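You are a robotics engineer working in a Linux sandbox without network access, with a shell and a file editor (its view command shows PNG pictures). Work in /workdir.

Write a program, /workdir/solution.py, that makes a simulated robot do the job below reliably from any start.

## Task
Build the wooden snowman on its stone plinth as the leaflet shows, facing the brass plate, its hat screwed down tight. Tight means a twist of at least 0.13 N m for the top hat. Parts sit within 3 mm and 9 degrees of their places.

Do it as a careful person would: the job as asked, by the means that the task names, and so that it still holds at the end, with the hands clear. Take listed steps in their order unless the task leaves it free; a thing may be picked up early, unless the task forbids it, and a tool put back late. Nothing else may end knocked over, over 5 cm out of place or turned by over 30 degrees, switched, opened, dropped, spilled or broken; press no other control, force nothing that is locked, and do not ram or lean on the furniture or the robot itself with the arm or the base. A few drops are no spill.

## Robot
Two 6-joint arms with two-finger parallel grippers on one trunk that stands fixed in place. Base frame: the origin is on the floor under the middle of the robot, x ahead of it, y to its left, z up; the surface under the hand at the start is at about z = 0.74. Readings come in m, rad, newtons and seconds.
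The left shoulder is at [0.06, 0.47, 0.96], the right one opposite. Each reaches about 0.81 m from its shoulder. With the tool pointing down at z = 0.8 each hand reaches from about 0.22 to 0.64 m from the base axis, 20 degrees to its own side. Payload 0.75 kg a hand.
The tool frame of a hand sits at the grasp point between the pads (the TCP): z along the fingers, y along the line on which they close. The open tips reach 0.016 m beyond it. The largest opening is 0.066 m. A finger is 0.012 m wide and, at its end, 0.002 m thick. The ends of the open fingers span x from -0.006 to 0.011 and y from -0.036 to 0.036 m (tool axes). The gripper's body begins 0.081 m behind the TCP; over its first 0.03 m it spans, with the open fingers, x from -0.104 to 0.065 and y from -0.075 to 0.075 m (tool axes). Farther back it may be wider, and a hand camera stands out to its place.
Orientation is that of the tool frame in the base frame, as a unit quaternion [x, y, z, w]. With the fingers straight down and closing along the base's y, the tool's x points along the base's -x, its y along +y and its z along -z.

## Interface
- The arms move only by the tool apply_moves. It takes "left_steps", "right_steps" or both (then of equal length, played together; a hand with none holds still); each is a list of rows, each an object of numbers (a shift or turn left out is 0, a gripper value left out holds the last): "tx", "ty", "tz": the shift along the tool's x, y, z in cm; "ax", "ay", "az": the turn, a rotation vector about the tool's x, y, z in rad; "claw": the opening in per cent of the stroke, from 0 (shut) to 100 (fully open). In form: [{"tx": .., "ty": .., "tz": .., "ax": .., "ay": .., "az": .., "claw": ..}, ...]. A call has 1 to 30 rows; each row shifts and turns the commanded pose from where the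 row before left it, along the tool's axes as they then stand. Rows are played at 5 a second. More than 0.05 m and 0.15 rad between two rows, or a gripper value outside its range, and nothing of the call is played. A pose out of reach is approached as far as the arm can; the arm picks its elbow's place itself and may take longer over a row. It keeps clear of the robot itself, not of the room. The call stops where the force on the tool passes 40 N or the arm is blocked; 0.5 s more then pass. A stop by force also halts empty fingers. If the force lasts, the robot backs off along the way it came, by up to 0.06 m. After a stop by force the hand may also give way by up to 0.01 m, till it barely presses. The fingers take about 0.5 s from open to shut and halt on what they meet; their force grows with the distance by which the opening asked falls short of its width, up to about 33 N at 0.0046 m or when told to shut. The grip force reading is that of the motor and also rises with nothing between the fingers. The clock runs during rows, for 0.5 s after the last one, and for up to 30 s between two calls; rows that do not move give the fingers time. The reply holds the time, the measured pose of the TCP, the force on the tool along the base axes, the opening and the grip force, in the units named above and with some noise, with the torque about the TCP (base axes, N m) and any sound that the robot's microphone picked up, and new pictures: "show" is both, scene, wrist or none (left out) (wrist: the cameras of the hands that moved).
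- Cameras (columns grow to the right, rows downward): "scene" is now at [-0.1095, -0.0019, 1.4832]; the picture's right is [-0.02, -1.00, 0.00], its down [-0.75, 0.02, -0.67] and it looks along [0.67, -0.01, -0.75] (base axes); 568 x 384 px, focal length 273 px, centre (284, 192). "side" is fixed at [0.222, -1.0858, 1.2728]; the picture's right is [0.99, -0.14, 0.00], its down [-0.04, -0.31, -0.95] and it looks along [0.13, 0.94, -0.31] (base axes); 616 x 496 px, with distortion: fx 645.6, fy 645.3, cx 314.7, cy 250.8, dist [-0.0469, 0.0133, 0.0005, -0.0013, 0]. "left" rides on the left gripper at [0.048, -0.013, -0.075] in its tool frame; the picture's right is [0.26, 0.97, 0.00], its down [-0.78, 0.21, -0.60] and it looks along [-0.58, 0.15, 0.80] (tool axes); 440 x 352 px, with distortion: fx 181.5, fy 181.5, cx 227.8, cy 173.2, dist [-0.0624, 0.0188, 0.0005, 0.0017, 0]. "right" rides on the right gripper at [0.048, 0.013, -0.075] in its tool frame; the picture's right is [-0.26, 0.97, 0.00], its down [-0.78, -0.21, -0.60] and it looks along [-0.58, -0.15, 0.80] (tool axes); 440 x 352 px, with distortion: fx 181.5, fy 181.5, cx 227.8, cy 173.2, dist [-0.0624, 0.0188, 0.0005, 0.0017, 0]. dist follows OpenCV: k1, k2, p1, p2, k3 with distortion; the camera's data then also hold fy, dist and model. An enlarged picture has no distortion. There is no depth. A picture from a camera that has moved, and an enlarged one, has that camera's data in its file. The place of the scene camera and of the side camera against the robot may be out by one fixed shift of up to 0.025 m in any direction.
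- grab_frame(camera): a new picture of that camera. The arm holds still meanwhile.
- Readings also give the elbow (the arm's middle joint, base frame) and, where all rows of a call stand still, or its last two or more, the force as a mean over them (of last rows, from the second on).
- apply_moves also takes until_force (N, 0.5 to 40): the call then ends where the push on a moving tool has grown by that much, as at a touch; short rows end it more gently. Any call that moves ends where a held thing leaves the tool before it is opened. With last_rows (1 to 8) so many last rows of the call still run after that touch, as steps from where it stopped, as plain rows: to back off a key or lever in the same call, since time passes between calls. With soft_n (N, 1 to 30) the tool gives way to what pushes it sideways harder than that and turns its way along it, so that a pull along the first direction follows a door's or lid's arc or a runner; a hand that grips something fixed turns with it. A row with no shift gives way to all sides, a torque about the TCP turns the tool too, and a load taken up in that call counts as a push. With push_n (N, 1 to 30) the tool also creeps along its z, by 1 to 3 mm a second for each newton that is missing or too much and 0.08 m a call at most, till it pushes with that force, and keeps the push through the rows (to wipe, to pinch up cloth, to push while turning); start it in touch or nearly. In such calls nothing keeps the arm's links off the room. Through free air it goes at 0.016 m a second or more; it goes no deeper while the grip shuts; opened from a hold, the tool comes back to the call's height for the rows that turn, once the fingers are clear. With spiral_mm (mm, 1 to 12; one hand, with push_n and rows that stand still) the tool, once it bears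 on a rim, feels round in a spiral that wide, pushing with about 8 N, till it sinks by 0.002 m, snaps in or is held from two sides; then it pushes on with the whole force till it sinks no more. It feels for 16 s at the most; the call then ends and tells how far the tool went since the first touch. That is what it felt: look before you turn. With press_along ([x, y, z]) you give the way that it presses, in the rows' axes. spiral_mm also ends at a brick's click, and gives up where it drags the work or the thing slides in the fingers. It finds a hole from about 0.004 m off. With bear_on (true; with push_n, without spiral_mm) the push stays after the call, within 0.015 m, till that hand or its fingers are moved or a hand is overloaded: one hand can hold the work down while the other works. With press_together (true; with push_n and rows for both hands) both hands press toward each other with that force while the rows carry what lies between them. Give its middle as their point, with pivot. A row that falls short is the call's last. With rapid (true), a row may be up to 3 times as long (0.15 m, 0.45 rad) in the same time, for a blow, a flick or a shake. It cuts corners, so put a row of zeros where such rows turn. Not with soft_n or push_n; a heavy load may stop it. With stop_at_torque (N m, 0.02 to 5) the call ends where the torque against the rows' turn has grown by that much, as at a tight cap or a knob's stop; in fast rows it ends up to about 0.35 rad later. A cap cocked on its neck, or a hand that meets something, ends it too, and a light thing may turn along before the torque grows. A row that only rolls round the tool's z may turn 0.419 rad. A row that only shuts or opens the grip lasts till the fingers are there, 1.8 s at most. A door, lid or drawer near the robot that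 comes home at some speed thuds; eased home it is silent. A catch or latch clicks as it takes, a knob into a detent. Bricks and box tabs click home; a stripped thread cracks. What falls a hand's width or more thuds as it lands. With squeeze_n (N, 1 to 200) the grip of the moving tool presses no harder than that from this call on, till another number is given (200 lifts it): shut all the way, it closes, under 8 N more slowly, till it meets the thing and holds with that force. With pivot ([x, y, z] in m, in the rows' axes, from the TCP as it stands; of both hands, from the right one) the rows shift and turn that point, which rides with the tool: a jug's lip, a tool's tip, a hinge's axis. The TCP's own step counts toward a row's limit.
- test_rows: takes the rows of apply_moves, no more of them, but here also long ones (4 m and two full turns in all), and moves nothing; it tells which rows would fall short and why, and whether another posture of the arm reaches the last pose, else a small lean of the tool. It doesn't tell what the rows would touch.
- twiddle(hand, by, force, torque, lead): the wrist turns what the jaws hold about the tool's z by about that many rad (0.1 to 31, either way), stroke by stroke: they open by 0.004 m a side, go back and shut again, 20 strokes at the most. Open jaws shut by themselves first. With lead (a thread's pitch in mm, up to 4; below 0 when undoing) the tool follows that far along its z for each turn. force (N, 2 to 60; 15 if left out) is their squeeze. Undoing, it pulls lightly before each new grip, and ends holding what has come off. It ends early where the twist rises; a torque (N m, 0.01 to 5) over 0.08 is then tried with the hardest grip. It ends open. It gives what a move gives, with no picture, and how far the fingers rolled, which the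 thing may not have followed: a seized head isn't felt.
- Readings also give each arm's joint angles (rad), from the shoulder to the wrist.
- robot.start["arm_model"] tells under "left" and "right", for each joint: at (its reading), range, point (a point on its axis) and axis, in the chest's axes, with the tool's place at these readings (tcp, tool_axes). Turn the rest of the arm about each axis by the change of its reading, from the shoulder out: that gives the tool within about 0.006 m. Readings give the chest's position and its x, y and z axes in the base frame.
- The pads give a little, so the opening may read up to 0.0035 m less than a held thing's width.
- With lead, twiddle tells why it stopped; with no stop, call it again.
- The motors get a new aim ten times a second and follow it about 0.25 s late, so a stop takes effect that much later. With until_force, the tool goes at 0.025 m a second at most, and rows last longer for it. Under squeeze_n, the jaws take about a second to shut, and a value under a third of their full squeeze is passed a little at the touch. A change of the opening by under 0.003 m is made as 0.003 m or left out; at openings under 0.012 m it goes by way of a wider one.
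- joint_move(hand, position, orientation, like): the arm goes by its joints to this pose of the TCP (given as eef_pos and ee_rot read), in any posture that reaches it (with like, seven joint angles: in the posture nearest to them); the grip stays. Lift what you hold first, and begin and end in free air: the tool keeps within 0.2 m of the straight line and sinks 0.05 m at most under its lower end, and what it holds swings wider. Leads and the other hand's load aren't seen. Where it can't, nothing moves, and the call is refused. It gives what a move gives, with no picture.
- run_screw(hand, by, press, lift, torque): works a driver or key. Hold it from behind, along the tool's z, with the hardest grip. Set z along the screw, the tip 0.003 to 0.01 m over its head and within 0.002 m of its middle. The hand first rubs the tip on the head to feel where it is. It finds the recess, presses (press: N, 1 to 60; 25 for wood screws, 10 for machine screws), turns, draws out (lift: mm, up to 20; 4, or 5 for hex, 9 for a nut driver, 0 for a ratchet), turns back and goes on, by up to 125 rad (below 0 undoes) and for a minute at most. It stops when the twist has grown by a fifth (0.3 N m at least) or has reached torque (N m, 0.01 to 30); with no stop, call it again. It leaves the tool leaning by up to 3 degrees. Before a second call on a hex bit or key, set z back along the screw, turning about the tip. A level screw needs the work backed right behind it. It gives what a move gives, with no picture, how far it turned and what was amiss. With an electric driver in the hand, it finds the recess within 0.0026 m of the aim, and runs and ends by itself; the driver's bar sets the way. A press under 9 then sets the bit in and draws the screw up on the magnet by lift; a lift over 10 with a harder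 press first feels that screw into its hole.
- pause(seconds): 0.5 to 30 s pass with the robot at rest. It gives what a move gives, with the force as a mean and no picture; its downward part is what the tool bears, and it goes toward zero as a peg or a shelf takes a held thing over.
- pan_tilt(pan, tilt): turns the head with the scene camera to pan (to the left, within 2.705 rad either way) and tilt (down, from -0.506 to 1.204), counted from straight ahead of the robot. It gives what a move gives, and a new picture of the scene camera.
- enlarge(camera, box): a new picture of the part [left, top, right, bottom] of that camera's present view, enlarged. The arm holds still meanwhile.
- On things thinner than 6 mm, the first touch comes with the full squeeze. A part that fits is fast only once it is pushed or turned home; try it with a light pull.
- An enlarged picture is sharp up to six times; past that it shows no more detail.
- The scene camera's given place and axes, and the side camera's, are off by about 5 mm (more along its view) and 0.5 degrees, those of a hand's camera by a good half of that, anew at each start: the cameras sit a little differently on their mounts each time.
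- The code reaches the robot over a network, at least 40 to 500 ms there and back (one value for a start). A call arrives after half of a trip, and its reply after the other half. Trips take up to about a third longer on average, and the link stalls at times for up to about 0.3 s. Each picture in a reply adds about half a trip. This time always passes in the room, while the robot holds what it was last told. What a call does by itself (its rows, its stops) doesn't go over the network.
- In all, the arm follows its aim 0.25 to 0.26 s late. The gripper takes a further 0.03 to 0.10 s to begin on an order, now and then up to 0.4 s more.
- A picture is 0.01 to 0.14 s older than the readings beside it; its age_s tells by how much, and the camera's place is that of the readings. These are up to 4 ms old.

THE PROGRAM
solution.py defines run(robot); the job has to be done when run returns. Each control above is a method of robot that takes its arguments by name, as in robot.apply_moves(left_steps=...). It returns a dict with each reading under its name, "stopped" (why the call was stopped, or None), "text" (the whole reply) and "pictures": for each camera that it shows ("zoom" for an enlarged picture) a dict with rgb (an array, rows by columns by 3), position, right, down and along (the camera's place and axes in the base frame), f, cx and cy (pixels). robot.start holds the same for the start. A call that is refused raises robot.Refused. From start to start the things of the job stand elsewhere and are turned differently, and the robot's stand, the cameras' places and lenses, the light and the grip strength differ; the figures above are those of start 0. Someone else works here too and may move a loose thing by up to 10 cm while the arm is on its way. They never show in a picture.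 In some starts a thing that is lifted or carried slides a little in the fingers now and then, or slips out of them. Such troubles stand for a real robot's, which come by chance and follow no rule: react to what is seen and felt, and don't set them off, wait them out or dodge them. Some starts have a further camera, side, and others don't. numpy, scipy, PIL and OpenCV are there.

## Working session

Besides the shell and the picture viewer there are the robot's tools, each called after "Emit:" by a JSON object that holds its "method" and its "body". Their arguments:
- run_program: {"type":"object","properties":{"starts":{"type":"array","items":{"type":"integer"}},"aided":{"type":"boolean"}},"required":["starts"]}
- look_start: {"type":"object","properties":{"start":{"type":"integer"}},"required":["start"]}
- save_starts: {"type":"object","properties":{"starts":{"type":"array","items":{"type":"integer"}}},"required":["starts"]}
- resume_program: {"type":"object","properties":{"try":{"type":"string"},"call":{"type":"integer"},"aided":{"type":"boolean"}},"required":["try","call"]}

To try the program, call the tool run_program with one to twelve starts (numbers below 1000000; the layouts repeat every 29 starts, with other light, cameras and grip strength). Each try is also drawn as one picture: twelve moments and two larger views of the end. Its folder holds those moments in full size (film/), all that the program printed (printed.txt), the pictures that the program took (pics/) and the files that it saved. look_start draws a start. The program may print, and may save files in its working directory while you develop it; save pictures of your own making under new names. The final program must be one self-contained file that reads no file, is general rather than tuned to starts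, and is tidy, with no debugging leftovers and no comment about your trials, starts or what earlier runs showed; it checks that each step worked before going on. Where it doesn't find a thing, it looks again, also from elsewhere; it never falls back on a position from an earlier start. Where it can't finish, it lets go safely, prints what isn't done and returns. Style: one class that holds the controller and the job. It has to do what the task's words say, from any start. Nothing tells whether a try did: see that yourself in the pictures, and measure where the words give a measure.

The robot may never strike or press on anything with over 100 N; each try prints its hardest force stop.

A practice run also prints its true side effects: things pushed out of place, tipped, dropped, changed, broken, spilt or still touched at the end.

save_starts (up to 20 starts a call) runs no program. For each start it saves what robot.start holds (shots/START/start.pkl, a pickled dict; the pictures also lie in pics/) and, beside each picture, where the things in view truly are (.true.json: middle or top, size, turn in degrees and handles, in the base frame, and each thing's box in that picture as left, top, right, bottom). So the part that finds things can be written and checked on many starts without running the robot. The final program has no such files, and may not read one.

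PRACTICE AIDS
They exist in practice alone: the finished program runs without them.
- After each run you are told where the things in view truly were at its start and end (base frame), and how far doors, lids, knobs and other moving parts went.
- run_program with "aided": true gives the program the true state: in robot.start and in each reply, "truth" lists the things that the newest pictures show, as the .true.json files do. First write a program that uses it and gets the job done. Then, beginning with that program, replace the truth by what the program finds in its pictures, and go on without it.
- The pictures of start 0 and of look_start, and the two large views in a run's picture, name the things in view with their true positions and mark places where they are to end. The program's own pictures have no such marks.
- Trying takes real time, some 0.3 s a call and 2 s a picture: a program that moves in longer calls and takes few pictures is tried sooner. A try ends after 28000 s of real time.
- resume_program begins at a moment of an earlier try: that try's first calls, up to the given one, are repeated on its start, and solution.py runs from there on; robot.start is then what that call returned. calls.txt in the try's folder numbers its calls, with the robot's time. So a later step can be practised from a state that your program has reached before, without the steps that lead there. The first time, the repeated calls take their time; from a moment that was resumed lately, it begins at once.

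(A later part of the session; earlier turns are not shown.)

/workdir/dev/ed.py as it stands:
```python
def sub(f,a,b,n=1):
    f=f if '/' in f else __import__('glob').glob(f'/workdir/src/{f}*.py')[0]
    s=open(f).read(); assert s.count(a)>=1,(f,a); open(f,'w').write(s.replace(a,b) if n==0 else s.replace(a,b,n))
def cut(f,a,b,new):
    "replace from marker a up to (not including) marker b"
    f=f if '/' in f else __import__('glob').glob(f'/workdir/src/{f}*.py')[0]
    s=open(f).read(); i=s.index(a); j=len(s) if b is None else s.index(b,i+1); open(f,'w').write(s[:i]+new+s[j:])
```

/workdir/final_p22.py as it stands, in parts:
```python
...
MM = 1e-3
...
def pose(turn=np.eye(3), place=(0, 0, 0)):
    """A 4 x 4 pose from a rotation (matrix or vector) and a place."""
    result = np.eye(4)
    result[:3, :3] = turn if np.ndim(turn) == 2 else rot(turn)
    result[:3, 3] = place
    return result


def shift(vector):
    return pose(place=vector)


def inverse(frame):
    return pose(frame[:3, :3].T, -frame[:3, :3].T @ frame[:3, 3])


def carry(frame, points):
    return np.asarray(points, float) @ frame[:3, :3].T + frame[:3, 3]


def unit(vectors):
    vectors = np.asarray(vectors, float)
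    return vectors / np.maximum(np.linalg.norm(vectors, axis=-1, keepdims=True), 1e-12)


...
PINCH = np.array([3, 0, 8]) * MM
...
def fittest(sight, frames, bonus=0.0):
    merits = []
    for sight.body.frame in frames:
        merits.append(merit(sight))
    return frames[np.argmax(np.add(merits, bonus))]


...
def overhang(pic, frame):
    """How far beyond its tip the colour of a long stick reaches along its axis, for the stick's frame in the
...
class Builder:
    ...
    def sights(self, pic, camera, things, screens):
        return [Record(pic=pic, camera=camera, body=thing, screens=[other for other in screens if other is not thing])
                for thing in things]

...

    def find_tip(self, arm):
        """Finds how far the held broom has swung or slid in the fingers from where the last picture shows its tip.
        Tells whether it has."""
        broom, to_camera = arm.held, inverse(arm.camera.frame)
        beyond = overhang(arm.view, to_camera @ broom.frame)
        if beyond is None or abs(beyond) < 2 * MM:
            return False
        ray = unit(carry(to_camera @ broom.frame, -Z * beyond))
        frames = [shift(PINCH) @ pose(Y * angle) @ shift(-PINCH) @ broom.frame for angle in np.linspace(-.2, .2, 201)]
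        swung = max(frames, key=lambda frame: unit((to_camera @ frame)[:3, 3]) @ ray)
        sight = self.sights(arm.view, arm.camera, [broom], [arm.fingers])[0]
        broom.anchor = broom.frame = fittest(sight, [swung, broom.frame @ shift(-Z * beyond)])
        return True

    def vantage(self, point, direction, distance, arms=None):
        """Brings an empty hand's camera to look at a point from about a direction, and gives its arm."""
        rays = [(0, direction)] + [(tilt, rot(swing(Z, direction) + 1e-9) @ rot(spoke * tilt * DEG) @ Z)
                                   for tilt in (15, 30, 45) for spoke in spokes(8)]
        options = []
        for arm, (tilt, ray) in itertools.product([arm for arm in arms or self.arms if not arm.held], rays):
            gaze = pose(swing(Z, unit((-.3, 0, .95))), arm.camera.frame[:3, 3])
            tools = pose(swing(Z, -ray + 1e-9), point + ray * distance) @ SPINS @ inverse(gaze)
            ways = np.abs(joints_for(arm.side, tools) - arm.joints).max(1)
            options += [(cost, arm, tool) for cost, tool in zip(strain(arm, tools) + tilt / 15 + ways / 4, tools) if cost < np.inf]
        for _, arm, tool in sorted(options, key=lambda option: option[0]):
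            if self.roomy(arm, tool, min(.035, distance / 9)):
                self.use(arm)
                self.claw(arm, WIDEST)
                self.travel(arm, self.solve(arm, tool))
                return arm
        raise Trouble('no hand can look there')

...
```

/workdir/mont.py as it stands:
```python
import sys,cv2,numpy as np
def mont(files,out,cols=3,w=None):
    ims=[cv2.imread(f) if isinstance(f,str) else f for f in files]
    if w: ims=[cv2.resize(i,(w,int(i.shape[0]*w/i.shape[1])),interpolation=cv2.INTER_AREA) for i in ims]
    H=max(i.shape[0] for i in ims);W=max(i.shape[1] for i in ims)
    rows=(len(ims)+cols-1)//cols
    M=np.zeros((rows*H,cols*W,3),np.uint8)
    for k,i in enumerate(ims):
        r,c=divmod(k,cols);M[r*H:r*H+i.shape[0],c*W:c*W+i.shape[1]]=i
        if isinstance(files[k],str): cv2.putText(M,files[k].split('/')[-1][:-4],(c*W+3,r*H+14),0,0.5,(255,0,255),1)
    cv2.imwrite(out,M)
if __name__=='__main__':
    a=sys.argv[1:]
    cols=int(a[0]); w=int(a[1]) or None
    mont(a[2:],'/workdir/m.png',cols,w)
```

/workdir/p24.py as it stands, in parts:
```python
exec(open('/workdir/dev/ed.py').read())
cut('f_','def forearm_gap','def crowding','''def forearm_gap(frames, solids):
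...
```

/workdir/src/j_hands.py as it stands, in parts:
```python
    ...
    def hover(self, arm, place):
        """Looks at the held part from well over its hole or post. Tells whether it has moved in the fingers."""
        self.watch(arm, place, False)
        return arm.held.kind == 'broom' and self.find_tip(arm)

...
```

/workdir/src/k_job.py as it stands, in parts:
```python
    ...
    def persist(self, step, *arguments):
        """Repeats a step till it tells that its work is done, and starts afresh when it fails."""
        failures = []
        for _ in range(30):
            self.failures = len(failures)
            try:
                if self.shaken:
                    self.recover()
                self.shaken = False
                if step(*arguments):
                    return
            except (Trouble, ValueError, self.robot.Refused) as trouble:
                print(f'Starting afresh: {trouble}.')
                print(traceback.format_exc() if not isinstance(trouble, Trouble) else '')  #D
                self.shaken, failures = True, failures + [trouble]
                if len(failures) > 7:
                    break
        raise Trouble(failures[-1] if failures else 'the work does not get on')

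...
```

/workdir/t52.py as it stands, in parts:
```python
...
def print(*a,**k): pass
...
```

```bash
cd /workdir; cat > p25.py <<'E'
exec(open('/workdir/dev/ed.py').read())
sub('j_',"return arm.held.kind == 'broom' and self.find_tip(arm)","return arm.held.kind in ('broom', 'arm') and self.find_tip(arm)")
cut('h_see','    def find_tip','    def vantage','''    def find_tip(self, arm):
        """Finds how far a held stick has swung or slid in the fingers from where the last picture shows its tip.
        Tells whether it has."""
        stick, to_camera = arm.held, inverse(arm.camera.frame)
        beyond = overhang(arm.view, to_camera @ stick.frame)
        print('TIP', beyond and round(beyond / MM, 1))  #D
        if beyond is None or abs(beyond) < 2 * MM:
            return False
        ray = unit(carry(to_camera @ stick.frame, -Z * beyond))
        frames = [shift(PINCH) @ pose(Y * angle) @ shift(-PINCH) @ stick.frame for angle in np.linspace(-.2, .2, 201)]
        swung = max(frames, key=lambda frame: unit((to_camera @ frame)[:3, 3]) @ ray)
        sight = self.sights(arm.view, arm.camera, [stick], [arm.fingers])[0]
        stick.anchor = stick.frame = fittest(sight, [swung, stick.frame @ shift(-Z * beyond)])
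        print('   swung', stick.frame is swung)  #D
        return True

''')
sub('k_','range(30)','range(50)')
sub('k_','len(failures) > 7','len(failures) > 11')
E
python3 p25.py
for s in 71 73; do echo "#### $s"; awk '/===== broom/{p=1} p' runs/049_start$s/log.txt | grep -v -e "joints off" -e '^$' | cut -c1-170 | grep -B14 -A12 -m1 "left the tool;"; done
```

```text
#### 71
  [266 c659] block:79/0.95 plinth:114/0.87 largeb:60/0.88 button:60/0.80 leftar:62/0.73 earmuf:9/1.00 broom:90/0.93 [ 0.01  0.01 -0.01  0.16 -0.04  0.06]
steer 22.0 [ 0.03 -0.14  0.17  0.21  0.49 22.58] [0. 0.] 179.5
  [267 c661] block:77/0.95 plinth:119/0.81 largeb:57/0.89 button:64/0.75 leftar:63/0.73 broom:93/0.86 [ 0.01 -0.   -0.    0.11  0.14 -0.06]
steer 21.0 [ 0.07 -0.06  0.08  0.11  0.41 20.41] [0. 0.] 179.5
  [268 c663] block:82/0.98 plinth:117/0.93 largeb:60/0.95 button:65/0.72 leftar:70/0.76 tree:13/1.00 broom:88/0.90 [-0.02 -0.02  0.01 -0.17  0.17 -0.08]
steer 17.6 [ 0.02  0.05  0.1   0.45  0.13 17.75] [0. 0.] 179.5
  [269 c665] block:68/1.00 plinth:115/0.93 largeb:65/0.89 button:60/0.78 leftar:63/0.70 tree:11/0.64 broom:90/0.90 [-0.03 -0.01  0.03 -0.18  0.04 -0.12]
steer 15.0 [-0.18 -0.36  0.03  0.79 -0.45 16.65] [0. 0.] 179.5
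      refind broom 62.9 70.7 [-0.73 -0.08  0.09 -0.74  0.17] False
  [270 c667] block:82/0.99 plinth:114/0.95 largeb:59/0.93 button:60/0.83 leftar:71/0.75 tree:10/0.90 broom:89/0.90 [ 0.02  0.01  0.02  0.13 -0.27  0.09]
steer 13.8 [-0.82 -0.1   0.1   1.08 -0.98 16.67] [0. 0.] 179.5
      refind broom 56.9 66.4 [-0.62 -0.03  0.09 -0.99 -0.41] False
  [271 c669] block:79/0.95 plinth:117/0.93 largeb:62/0.89 button:55/0.82 leftar:74/0.70 earmuf:9/0.89 tree:10/0.90 broom:88/0.90 [-0.01 -0.    0.01 -0.12  0.05 -0.02]
steer 11.4 [-1.2  -0.06  0.23  1.86 -2.61 16.37] [0. 0.] 179.5
  REPLY 670 apply_moves left joints allow a turn about the tool's z of: [1.222, -4.887] | stopped in row 5 (left hand): the held thing left the tool; the commanded pose i
Starting afresh: the left arm was stopped: stopped in row 5 (left hand): the held thing left the tool; the commanded pose is now the measured one.
      refind broom -16.9 -4.8 [  0.77   0.43   0.02   0.   -19.06] True
  [272 c673] block:102/1.00 plinth:124/0.94 largeb:71/0.93 button:71/0.90 leftar:20/0.95 tree:23/0.83 broom:107/0.46 [-0.02 -0.01  0.02 -0.09  0.03 -0.  ]
left [  0.76   0.1    0.06   0.1    0.04 -14.47]
  [273 c683] block:348/0.98 leafle:225/0.89 plinth:204/0.95 [-0.01  0.03 -0.06  0.42  0.17  0.01]
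      refind broom -14.6 -12.3 [-3.22 -0.82 -0.07  0.17  0.07] True
  [274 c686] block:32/1.00 plinth:100/0.84 largeb:26/1.00 button:40/0.78 nose:19/0.79 righta:91/0.96 earmuf:14/0.86 tree:9/0.89 broom:52/0.21 [-0.01  0.03 -0.06  0.42  0.
  [275 c686] block:32/1.00 plinth:97/0.86 largeb:26/1.00 button:41/0.78 nose:21/0.81 righta:90/0.97 earmuf:15/0.87 tree:9/0.89 [-0.01  0.03 -0.06  0.42  0.17  0.01]
Starting afresh: the broom is not where it was.
  [276 c695] block:347/0.97 leafle:224/0.92 plinth:203/0.96 [-0.03 -0.12 -0.05 -2.31 -0.87  0.01]
      refind broom -8.7 -1.3 [-4.83 -1.57 -0.15  0.26  0.  ] False
  [277 c698] plinth:131/0.79 largeb:34/1.00 button:55/0.85 scarf:21/0.67 head:51/0.98 nose:53/0.89 leftar:72/0.94 righta:61/0.92 earmuf:24/0.75 hat:17/0.65 broom:29/0.38 
#### 73
left [ 0.17  0.02 -0.05 -0.03  0.01 -0.03]
  [379 c962] block:174/0.98 plinth:156/0.88 largeb:35/0.94 button:55/0.87 scarf:19/0.74 head:36/0.97 nose:37/0.95 righta:35/0.97 earmuf:18/1.00 hat:31/0.87 tree:33/0.79 b
inspect broom [ 0.54 -0.24 -0.06 -0.04 -0.08  0.02] 1.5464224560292414
PLAN broom 0.18707482993197277 left 50.00000000000001 0.0058
  [380 c968] block:139/0.98 plinth:271/0.86 largeb:32/0.84 leftar:12/1.00 earmuf:22/0.77 hat:16/0.94 tree:36/0.86 broom:106/0.90 [ 0.   -0.13 -0.01 -1.27  0.48 -0.37]
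approach [-0.24  0.51  0.47  7.58  2.9   0.44]
  [381 c970] block:134/1.00 plinth:288/0.86 largeb:18/0.50 leftar:17/0.88 earmuf:21/0.52 hat:23/0.78 tree:24/0.71 broom:122/0.89 [-0.07 -0.52 -0.41 -6.2  -1.66  1.02]
  [382 c972] block:127/0.98 plinth:272/0.92 largeb:19/0.74 leftar:16/0.88 earmuf:16/0.50 hat:21/0.90 tree:26/0.73 broom:161/0.95 [-0.07 -0.02 -0.08 -0.13  0.16  0.6 ]
  [383 c974] block:123/0.98 plinth:287/0.93 largeb:18/0.61 leftar:20/0.90 earmuf:23/0.48 hat:27/0.81 tree:25/0.72 broom:155/0.94 [-0.03  0.01  0.02  0.15  0.2   0.09]
take off 2 [ 0.12 -0.26  0.18] [-0.82  0.04 -0.85]
width 0.0052 0.0058
      refind broom 2.7 108.7 [-1.17 -2.47  0.5  -0.06  0.34] False
  [384 c977] block:127/0.98 plinth:281/0.74 largeb:23/0.74 hat:11/1.00 tree:58/0.60 broom:145/0.94 [-0.01  0.02 -0.    0.04  0.06 -0.03]
draw 0.004000000000000111 [-1.09 -2.41 -0.35  0.34 -0.04  0.15] [ 0.    0.    0.17  0.04 -0.29  0.01]
  REPLY 978 apply_moves left joints allow a turn about the tool's z of: [4.887, -1.047] | stopped in row 5 (left hand): the held thing left the tool; the commanded pose i
Starting afresh: the left arm was stopped: stopped in row 5 (left hand): the held thing left the tool; the commanded pose is now the measured one.
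  [385 c981] block:119/1.00 plinth:319/0.85 largeb:40/0.82 earmuf:11/0.82 tree:21/0.95 broom:139/0.75 [ 0.04  0.01 -0.01  0.09 -0.12 -0.05]
left [ 0.03  0.05 -0.11  0.02 -0.    2.02]
  [386 c991] block:318/0.86 leafle:187/0.89 plinth:284/0.89 [ 0.04  0.01 -0.09 -0.07  0.01 -0.48]
  [387 c995] block:156/0.96 plinth:156/0.88 largeb:36/0.92 button:48/0.85 scarf:23/0.61 head:12/1.00 nose:30/0.77 leftar:54/0.93 righta:46/0.96 tree:23/0.70 broom:61/0.54
inspect broom [-0.11  0.01 -0.05 -0.19  0.13  0.01] 1.5463535436542961
PLAN broom 0.18707482993197277 left 50.00000000000001 0.0058
  [388 c1002] block:141/0.99 plinth:278/0.86 largeb:28/0.82 leftar:12/1.00 earmuf:26/0.77 hat:21/0.90 tree:33/0.88 broom:104/0.87 [ 0.49 -0.21  0.01 -2.14  0.14 -0.28]
approach [-0.37 -0.12 -0.21  2.3   0.96  0.12]
  [389 c1004] block:132/0.99 plinth:288/0.84 largeb:20/0.55 leftar:16/1.00 earmuf:24/0.67 hat:24/0.79 tree:27/0.81 broom:132/0.70 [ 0.06  0.09  0.18 -0.32 -0.15 -0.3 ]
  [390 c1006] block:127/1.00 plinth:275/0.92 largeb:19/0.74 button:10/1.00 leftar:18/0.89 earmuf:25/0.60 hat:29/0.86 tree:26/0.73 broom:153/0.67 [ 0.01  0.01 -0.09  0.26 
take off 1 [ 0.24 -0.07  0.39] [-0.46 -0.39  0.52]
```

```bash
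cd /workdir; awk '/===== broom/{p=1} p' runs/049_start71/log.txt | grep -v -e "joints off" -e '^$' -e '^  \[' -e "^steer" | cut -c1-150 | head -70;  cd runs/049_start71/ov;  python3 /workdir/mont.py 3 600 269.jpg 271.jpg 272.jpg 274.jpg 277.jpg 280.jpg
```

```text
===== broom c 562 t 0
inspect broom [ 0.11 -0.1  -0.14  0.13  0.04 -0.01] 3.779834669078226
PLAN broom 7.604256507808547 right 30.000000000000004 0.013000000000000001
approach [-0.04 -0.05  0.09  1.32 -1.56 -1.44]
take off 1 [-0.36  0.11 -0.08] [-0.28  0.07 -0.24]
width 0.0136 0.013000000000000001
      refind broom 79.1 79.9 [ 0.15  0.22 -0.01  0.22 -0.2 ] False
draw 0.004 [-0.81  0.35 -0.08 -0.02  0.33  3.42] [-0.    0.    0.04  0.04  0.54 -0.03]
draw 0.007826684307736137 [-0.39  0.07 -0.33 -0.    0.04  6.63] [ 0.   -0.   -0.03  0.11  0.5  -0.03]
draw 0.011467585214824109 [ 0.46  0.2  -0.03  0.   -0.02 10.47] [ 0.   -0.   -0.06 -0.02  0.46 -0.02]
      refind broom 56.6 71.9 [ 0.31  0.17 -0.16  0.55 -0.11] True
draw 0.015166824808905693 [-0.24 -0.25 -0.16 -0.16  0.63 16.72] [ 0.   -0.   -0.05 -0.05  0.45 -0.02]
in hand [-0.79  0.18 -0.28  0.   -0.63 -0.06] 0.013
PLACE 4 10 5.583848344543241
TIP 0.2
      refind broom 75.0 78.4 [ 0.14 -0.43  0.41  0.13  0.3 ] True
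left [-0.57  0.4  -0.37  0.03 -0.02  1.43]
inspect broom [ 0.    0.13  0.01 -0.02  0.02 -0.15] 1.5462610339808962
PLAN broom 0.252638477161262 left 59.99999999999999 0.0058
approach [-0.23  0.34 -0.6  -1.03  3.9  -1.08]
take off 2 [ 0.16  0.04 -0.09] [-0.89  0.02 -0.03]
width 0.0055 0.0058
draw 0.004 [ 0.24 -0.18 -0.15 -0.03 -0.01  2.43] [-0.   -0.    0.06 -0.03 -0.12 -0.  ]
draw 0.007527590668168843 [ 0.38 -0.13 -0.23 -0.05 -0.03  5.01] [-0.   -0.    0.08 -0.26  0.04 -0.01]
      refind broom 81.0 81.3 [-0.24  0.05 -0.19 -0.04  0.18] False
draw 0.010770874865948467 [-0.01  0.17 -0.12 -0.34 -0.1   6.83] [-0.   -0.    0.11 -0.11 -0.01 -0.  ]
      refind broom 79.8 82.1 [-0.54 -0.05 -0.2  -0.03  0.06] False
draw 0.013587961053901535 [ 0.11 -0.03 -0.3  -0.33 -0.08  7.79] [-0.   -0.    0.1  -0.08 -0.07 -0.  ]
draw 0.015792011239066477 [ 0.87 -0.51 -0.3  -0.06 -0.02  8.76] [-0.   -0.    0.14 -0.26 -0.2  -0.01]
      refind broom 75.1 83.3 [ 0.47  0.26 -0.16 -0.04 -2.39] False
draw 0.016756704082233613 [ 0.59  0.73 -0.15 -0.36 -0.1   9.2 ] [-0.   -0.    0.15 -0.06 -0.07 -0.  ]
draw 0.01719561343417863 [ 0.55  0.15 -0.43 -0.05 -0.01 10.97] [-0.   -0.    0.2  -0.19 -0.48 -0.01]
      refind broom 79.7 82.0 [ 0.   -0.06 -0.08  0.01 -1.81] False
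draw 0.018973950481313 [ 0.49  0.06 -0.21 -0.3  -0.1   9.58] [-0.   -0.    0.2  -0.05 -0.11 -0.  ]
draw 0.017575036095256784 [ 0.68 -0.14 -0.37 -0.06 -0.02 10.86] [-0.01 -0.    0.27 -0.24 -0.33 -0.01]
draw 0.01886029134060018 [ 0.76 -0.27 -0.52 -0.05 -0.01 11.44] [-0.01 -0.    0.33 -0.25 -0.23 -0.01]
      refind broom 60.0 73.1 [-0.52 -0.01  0.05 -0.84 -0.04] False
draw 0.019000000000000003 [-0.41  0.13 -0.27 -0.46 -0.29 17.1 ] [-0.   -0.    0.18 -0.05  0.04 -0.  ]
      refind broom -14.4 9.6 [-1.82 -0.01  0.08 -2.72  0.08] False
in hand [ -0.68  -3.42  -0.64   7.91 -14.85  -7.98] 0.0041
PLACE 0 11 0.2028690516921435
      refind broom 28.4 35.1 [-0.51  0.    0.01 -0.87 -0.25] False
      refind broom 41.8 46.8 [-0.53 -0.01  0.05 -0.71  0.05] False
      refind broom 52.5 52.7 [-0.28 -0.02  0.01 -0.23  0.04] False
TIP 5.1
   swung False
      refind earmuffs 5.0 5.1 [ 0.29  0.32 -0.18  0.1   0.06] True
      refind broom 62.9 70.7 [-0.73 -0.08  0.09 -0.74  0.17] False
      refind broom 56.9 66.4 [-0.62 -0.03  0.09 -0.99 -0.41] False
  REPLY 670 apply_moves left joints allow a turn about the tool's z of: [1.222, -4.887] | stopped in row 5 (left hand): the held thing left the tool; 
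Starting afresh: the left arm was stopped: stopped in row 5 (left hand): the held thing left the tool; the commanded pose is now the measured one.
      refind broom -16.9 -4.8 [  0.77   0.43   0.02   0.   -19.06] True
left [  0.76   0.1    0.06   0.1    0.04 -14.47]
      refind broom -14.6 -12.3 [-3.22 -0.82 -0.07  0.17  0.07] True
Starting afresh: the broom is not where it was.
      refind broom -8.7 -1.3 [-4.83 -1.57 -0.15  0.26  0.  ] False
Starting afresh: the broom is not where it was.
      refind broom -4.2 -4.0 [-4.77 -1.1  -0.1   0.2  -0.39] False
Starting afresh: the broom is not where it was.
Starting afresh: the broom is not where it was.
seek broom [0.52, 0.6, 0.46, 0.58, 0.61, 0.57, 0.5, 0.58, 0.73, 0.53, 0.5, 0.61]
seek broom [0.52, 0.6, 0.46, 0.58, 0.61, 0.57, 0.5, 0.58, 0.73, 0.53, 0.5, 0.61]
seek broom [1.0]
inspect broom [-0.39 -0.04  0.01  0.05 -0.59 -0.06] 4.03197669691257
PLAN broom 19.569472308332927 right 59.99999999999999 0.0058
approach [ 0.1  -0.1  -0.    0.9  -0.29  0.13]
take off 3 [ 0.63 -0.33 -0.53] [-0.84 -2.76  2.37]
width 0.0043 0.0058
      refind broom 70.1 74.3 [ 0.19 -0.4   0.45  0.21 -0.14] False
in hand [ 0.44 -0.37  0.03  0.2   1.35 -0.12] 0.0043
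```

View /workdir/m.png

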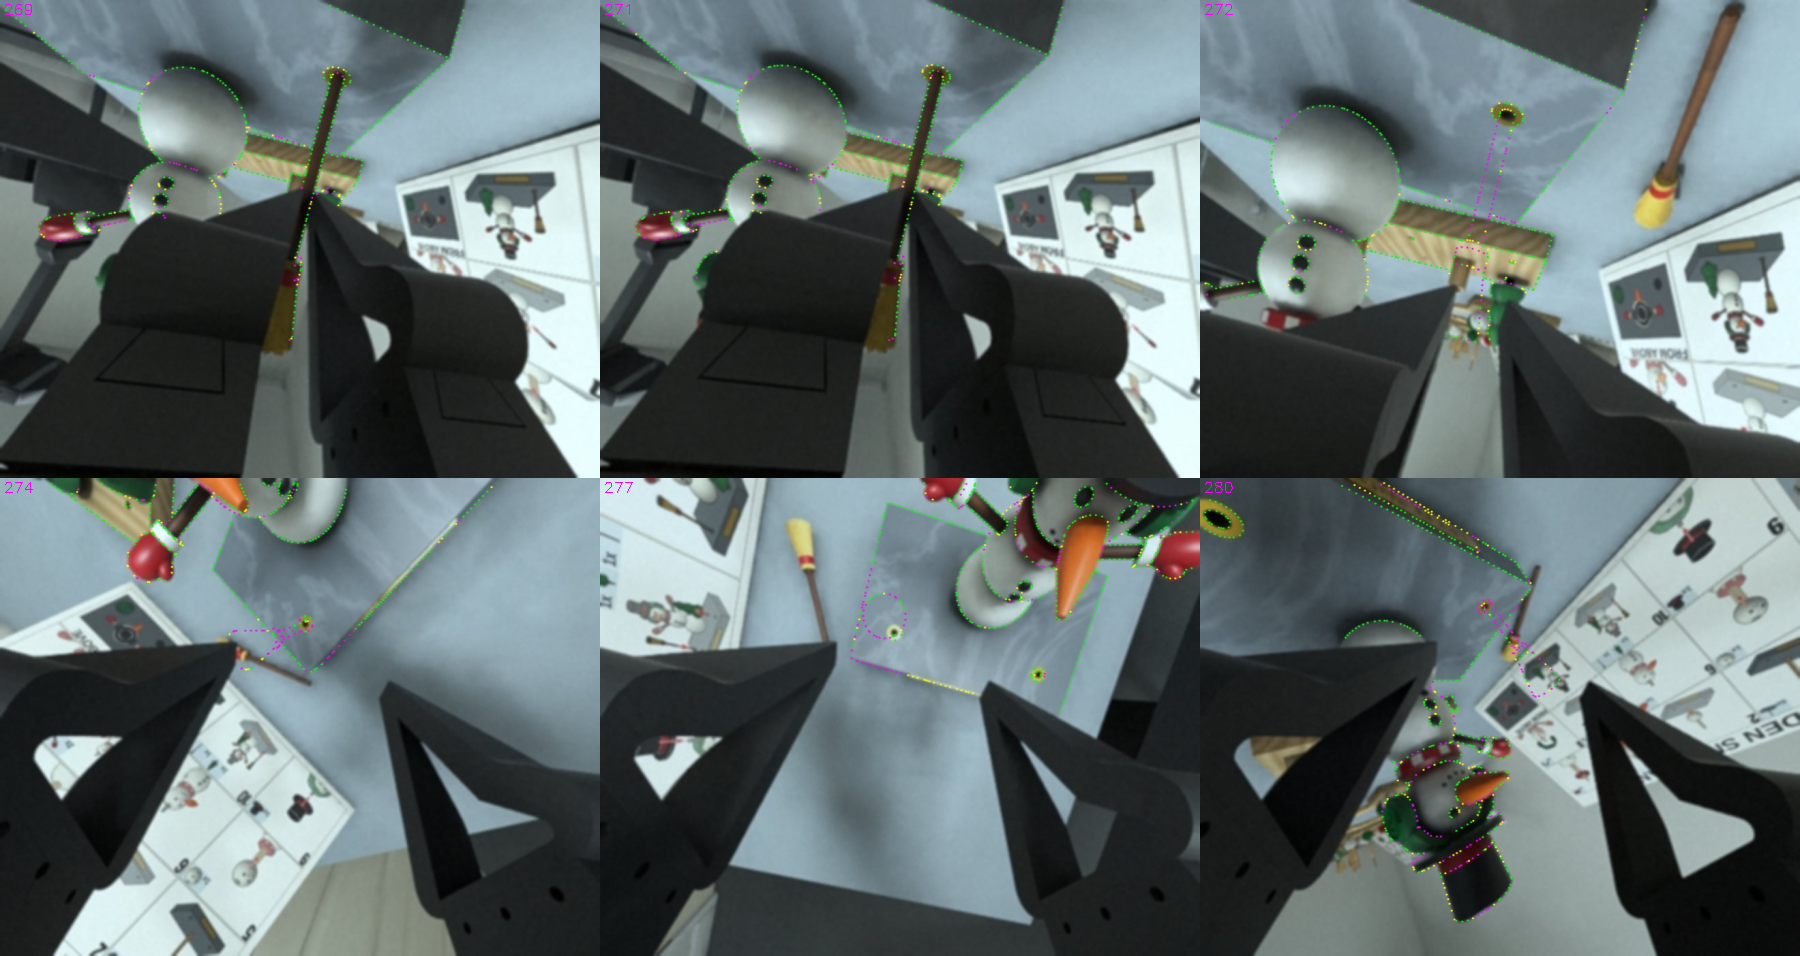

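```bash
cd /workdir; awk '/===== large/{p=1} /===== buttoned/{p=0} p' runs/049_start73/log.txt | grep -v -e "joints off" -e '^$'  | cut -c1-140 | head -42; echo ...; awk '/===== large/{p=1} /===== buttoned/{p=0} p' runs/049_start73/log.txt | grep -v -e "joints off" -e '^$' -e '^  \[' | cut -c1-120 | tail -n +28 | grep -v "^steer 16[0-2]" | head -60
```

```text
===== large ball c 27 t 0
  [7 c32] plinth:79/1.00 largeb:64/1.00 button:47/0.81 scarf:34/1.00 head:40/0.82 [ 0.35 -0.04  0.09 -0.41  1.14  0.02]
  [8 c33] largeb:134/1.00 scarf:12/0.67 [ 0.12  0.26 -0.23  0.55  1.9   0.15]
inspect large ball [ 0.    0.   -1.51 -0.26 -0.98  0.  ] 1.0723328188762595
PLAN large ball 2.5902420486185207 left 50.00000000000001 0.058
  [9 c37] plinth:96/0.89 largeb:74/0.95 scarf:72/0.85 [-0.   -0.2  -0.03  0.17 -0.07  0.83]
approach [-0.45  0.23 -1.17  8.22  1.19 -1.77]
  [10 c39] plinth:38/0.92 largeb:82/0.91 scarf:62/0.82 [ 0.67 -0.22  0.99 -7.3  -1.99  2.22]
  [11 c41] plinth:33/0.94 largeb:93/0.97 scarf:32/0.88 [-0.05 -0.35 -0.01  0.28 -0.05  0.17]
take off 1 [0.12 0.2  0.05] [ 0.25 -0.3   0.95]
width 0.0548 0.058
      refind large ball 72.6 74.9 [-2.12  8.   -0.13 -0.22  0.04] True
  [12 c44] largeb:141/0.98 [-0.04 -0.11  0.08 -0.35  0.03 -0.04]
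in hand [-4.17  7.92  1.99  0.17 -1.63 -0.05] 0.0548
PLACE 0 12 3.205865686636993
  [13 c46] block:154/0.93 plinth:28/0.64 largeb:94/0.91 nose:9/0.44 leftar:20/0.80 righta:25/0.80 earmuf:25/0.80 hat:38/0.92 broom:23/0.78 [
  [14 c48] block:143/0.97 plinth:75/0.93 largeb:92/0.88 righta:25/0.80 earmuf:10/0.90 hat:36/0.97 [-0.59 -0.18 -0.23 -2.17  4.17 -0.67]
  [15 c50] block:237/0.98 plinth:83/0.92 largeb:128/0.95 nose:17/0.53 righta:55/0.89 earmuf:17/0.71 hat:71/1.00 broom:10/1.00 [ 0.07  0.13 -
steer 162.5 [  0.03  -0.31  -0.37   0.39  -0.18 163.2 ] [0. 0.] -107.3
  [16 c52] block:156/0.92 plinth:42/0.93 largeb:134/0.94 nose:17/0.53 righta:62/0.90 earmuf:13/0.77 hat:82/1.00 [-0.01  0.06 -0.02 -0.29  0.
steer 147.0 [ -0.27   0.14   0.11  -1.23  -0.63 148.74] [0. 0.] -107.3
  [17 c54] block:131/0.92 plinth:34/1.00 largeb:142/0.96 nose:12/0.42 righta:66/0.89 earmuf:11/0.73 hat:89/1.00 [-0.01 -0.01  0.04 -0.3  -0.
steer 146.0 [  0.23  -0.07  -0.06  -1.09   0.69 145.83] [0. 0.] -107.3
  [18 c56] block:130/0.92 plinth:35/0.97 largeb:141/0.95 nose:10/0.40 righta:65/0.91 earmuf:14/0.64 hat:87/1.00 [-0.   -0.01  0.01 -0.09 -0.
steer 145.5 [  0.11  -0.13   0.16  -1.2   -0.11 145.58] [0. 0.] -107.3
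  [19 c58] block:121/0.89 plinth:29/1.00 largeb:136/0.95 righta:68/0.91 earmuf:12/0.67 hat:88/1.00 [-0.   -0.03  0.04 -0.21 -0.01 -0.18]
steer 145.0 [ -0.    -0.     0.16  -0.99   0.3  144.78] [0. 0.] -107.3
  [20 c60] block:119/0.90 plinth:30/1.00 largeb:138/0.95 righta:69/0.87 earmuf:13/0.77 hat:88/1.00 [-0.03  0.02 -0.03  0.26  0.13 -0.03]
steer 145.0 [ -0.01  -0.14   0.02  -1.05   0.42 144.78] [0. 0.] -107.3
  [21 c62] block:122/0.92 plinth:32/1.00 largeb:137/0.96 righta:64/0.91 earmuf:11/0.73 hat:88/1.00 [-0.03 -0.01  0.   -0.03  0.18 -0.15]
steer 145.0 [ -0.13  -0.12  -0.25  -1.25   0.76 145.09] [0. 0.] -107.3
  [22 c64] block:118/0.90 plinth:28/1.00 largeb:140/0.94 righta:69/0.90 earmuf:14/0.64 hat:90/1.00 [ 0.01 -0.    0.    0.03 -0.08 -0.01]
steer 142.3 [ -0.07   0.07   0.21  -1.18  -0.69 144.03] [0. 0.] -107.3
  [23 c66] block:106/0.96 plinth:27/1.00 largeb:137/0.96 righta:68/0.91 earmuf:16/0.88 hat:90/1.00 [ 0.   -0.01 -0.01 -0.02 -0.08  0.01]
steer 141.2 [ -0.23   0.5    0.2   -2.02  -0.48 142.63] [0. 0.] -107.3
  [24 c68] block:104/0.96 plinth:27/0.96 largeb:136/0.96 righta:69/0.91 earmuf:14/0.93 hat:90/1.00 [-0.   -0.02  0.03 -0.21 -0.03 -0.02]
steer 139.8 [ -0.22   0.5    0.18  -2.14  -0.48 142.27] [0. 0.] -107.3
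  [25 c70] block:220/0.95 plinth:95/0.93 largeb:121/0.95 nose:15/0.60 leftar:21/0.90 righta:45/0.91 earmuf:21/0.71 hat:72/0.99 broom:10/1.00
MEND []
  [26 c72] block:229/0.99 plinth:92/0.88 largeb:126/0.94 nose:21/0.48 leftar:16/0.75 righta:51/0.90 earmuf:19/0.74 hat:70/0.99 [ 0.02  0.03 
steer 162.5 [ -0.12  -0.36   0.14  -0.27  -0.47 162.51] [0. 0.] -107.1
  [27 c74] block:148/0.93 plinth:39/0.97 largeb:138/0.96 nose:15/0.47 righta:68/0.88 earmuf:16/0.69 hat:87/1.00 [ 0.01  0.03 -0.01  0.16  0.
...
steer 146.0 [  0.2    0.06  -0.15  -1.6    0.5  145.92] [1.04 0.37] -107.1
steer 145.5 [  0.07  -0.04  -0.18  -1.48   0.78 145.99] [1.04 0.37] -107.1
steer 145.0 [ -0.18   0.2   -0.29  -1.39   0.48 146.34] [1.04 0.37] -107.1
steer 145.0 [  0.13  -0.1   -0.08  -1.44   0.91 144.56] [1.04 0.37] -107.1
steer 145.0 [ -0.03   0.05  -0.3   -1.47   0.39 144.92] [1.04 0.37] -107.1
steer 142.1 [ -0.17   0.24  -0.03  -1.68  -0.2  143.93] [1.04 0.37] -107.1
MEND []
Starting afresh: the large ball does not go in.
seek large ball [1.0]
inspect large ball [ 0.    0.    3.26 -0.18 -0.39  0.  ] 1.1333074765240652
PLAN large ball 2.589579127980023 left 50.00000000000001 0.058
approach [-0.53  0.35 -0.31  7.91  0.29 -1.99]
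take off 3 [-0.12 -0.04 -0.03] [-0.26  0.38 -0.08]
width 0.0548 0.058
      refind large ball 67.9 68.8 [-10.13  -2.79   0.27  -0.18   0.01] True
in hand [-9.44 -4.97  1.84  1.76  0.17  0.02] 0.0548
PLACE 0 12 3.3447673000112905
steer 147.0 [ -0.45   0.17  -0.06   0.17  -1.47 148.99] [0. 0.] -107.5
steer 146.0 [ -0.06   0.07   0.     0.98  -1.24 147.42] [0. 0.] -107.5
steer 145.5 [ -0.05  -0.01   0.11   0.65  -0.97 146.26] [0. 0.] -107.4
steer 145.0 [ -0.11   0.01  -0.09   0.16  -1.04 145.19] [0. 0.] -107.4
steer 145.0 [ -0.2    0.    -0.01   0.22  -0.65 145.04] [0. 0.] -107.4
steer 142.2 [ -0.09   0.04   0.19   0.81  -0.77 144.21] [0. 0.] -107.4
MEND []
steer 147.0 [ -0.2    0.19  -0.09  -0.5    0.03 147.18] [0. 0.] -107.4
steer 144.4 [ -0.27  -0.02  -0.16  -0.28  -0.03 145.28] [0. 0.] -107.4
steer 142.5 [  0.19  -0.04  -0.11   0.15  -0.08 144.29] [0. 0.] -107.4
MEND []
steer 147.0 [ -0.65   0.02  -0.21  -0.15  -0.71 148.25] [-0.36  1.04] -107.4
steer 145.4 [  0.05   0.25   0.26   0.37  -0.93 147.33] [-0.36  1.04] -107.4
MEND []
Starting afresh: the large ball does not go in.
seek large ball [0.97]
inspect large ball [ 0.    0.    9.15 -0.28 -0.25  0.  ] 1.1022271174349614
PLAN large ball 2.5898853816571545 left 50.00000000000001 0.058
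approach [ 0.62  1.01 -0.13  7.61 -0.55 -4.88]
take off 1 [ 0.02 -0.19  0.09] [-0.53  0.7   0.2 ]
width 0.0548 0.058
      refind large ball 51.2 55.7 [ 7.5   2.11 -0.27  0.2  -0.07] True
in hand [ 7.95  4.73  1.8  -1.11  0.34  0.02] 0.0548
PLACE 0 18 3.342362886685562
steer 147.0 [  0.22   0.01   0.26   0.32   1.07 147.16] [0. 0.] -107.3
steer 146.0 [  0.03  -0.12   0.12   0.96   1.04 146.28] [0. 0.] -107.3
steer 145.5 [ -0.28  -0.03  -0.08   0.83   1.29 145.22] [0. 0.] -107.3
steer 145.0 [  0.15  -0.19   0.1    0.8    1.01 144.71] [0. 0.] -107.3
steer 145.0 [ -0.23  -0.04  -0.07   1.     1.05 144.6 ] [0. 0.] -107.3
steer 145.0 [ -0.26   0.07  -0.1    0.63   1.08 145.03] [0. 0.] -107.3
steer 142.2 [  0.23   0.01   0.11   0.49   1.15 144.38] [0. 0.] -107.3
MEND []
steer 147.0 [ -0.05  -0.03   0.4   -0.45   0.94 148.2 ] [0. 0.] -107.2
steer 146.0 [  0.04  -0.22  -0.21   0.96   0.9  145.44] [0. 0.] -107.2
steer 145.5 [ -0.    -0.14   0.     0.08   1.   145.38] [0. 0.] -107.2
steer 145.0 [ -0.01   0.05   0.18  -0.55   0.97 145.65] [0. 0.] -107.2
steer 145.0 [  0.24  -0.16   0.14   0.78   0.89 144.52] [0. 0.] -107.2
steer 145.0 [  0.04  -0.02  -0.     0.84   0.73 144.42] [0. 0.] -107.2
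steer 141.6 [  0.41   0.19   0.13  -0.27   1.5  144.06] [0. 0.] -107.2
MEND []
steer 147.0 [  0.52   0.17   0.04  -0.17   1.52 148.42] [ 0.39 -1.03] -107.1
steer 146.0 [  0.18   0.05  -0.06   0.51   1.69 146.98] [ 0.39 -1.03] -107.1
steer 145.5 [  0.08   0.08  -0.34   1.     1.63 145.95] [ 0.39 -1.03] -107.1
```

```bash
cd /workdir/runs/049_start73/ov;  python3 /workdir/mont.py 2 800 011.jpg 012.jpg 015.jpg 022.jpg; cd /workdir; grep -h -A3 "PLAN large" runs/04[89]*/log.txt >/dev/null; for d in runs/04[89]*; do awk '/===== large/{p=1} /===== buttoned/{p=0} p' $d/log.txt | grep -e "in hand" | cut -c1-70 | tr '\n' ' '; echo $d; done
```

```text
in hand [ 0.1   0.15 -0.03 -0.64  0.36  0.14] 0.0565 runs/048_start35
in hand [ 0.27  0.01  0.08 -0.55  0.49  0.11] 0.0547 runs/048_start39
in hand [-0.53  0.07 -0.02  0.49 -0.77  0.11] 0.055 runs/048_start45
in hand [ 0.33 -0.27  0.08  0.45 -0.73  0.22] 0.0546 runs/048_start46
in hand [-0.19 -0.13  0.01 -0.28 -0.11 -0.16] 0.0564 runs/048_start48
in hand [-0.17 -0.12  0.03 -0.8   0.05 -0.01] 0.0547 runs/048_start58
in hand [-0.13 -0.39  0.02  0.18 -0.04  0.  ] 0.0549 runs/048_start61
runs/048_start66
in hand [ 0.62 -0.38  0.02  0.86  0.58  0.97] 0.0563 runs/049_start59
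in hand [ 0.15 -0.13  0.01  0.97 -0.11  0.11] 0.0566 runs/049_start60
in hand [ 0.2  -0.3  -0.14  0.37  0.76  0.43] 0.0564 runs/049_start62
in hand [ 0.09 -0.45 -0.02  0.51 -0.19  0.07] 0.0565 runs/049_start63
in hand [-0.31  0.32 -0.04 -0.16 -0.38  0.19] 0.0546 runs/049_start65
in hand [-0.09 -0.44  0.04  1.55 -0.4   0.07] 0.0565 runs/049_start66
in hand [ 0.27  0.09 -0.09 -0.49  0.62 -0.04] 0.0562 runs/049_start67
in hand [-0.14 -0.53 -0.04  1.67 -0.49  0.95] 0.0547 runs/049_start69
in hand [-0.31  0.02 -0.01 -0.27 -0.23 -0.09] 0.0564 runs/049_start70
in hand [-0.05  0.2  -0.06 -1.05  0.22  0.31] 0.0563 runs/049_start71
in hand [-0.18  0.08  0.2  -0.16  0.04 -0.01] 0.0545 runs/049_start72
in hand [-4.17  7.92  1.99  0.17 -1.63 -0.05] 0.0548 in hand [-9.44 -4.97  1.84  1.76  0.17  0.02] 0.0548 in hand [ 7.95  4.73  1.8  -1.11  0.34  0.02] 0.0548 runs/049_start73
```

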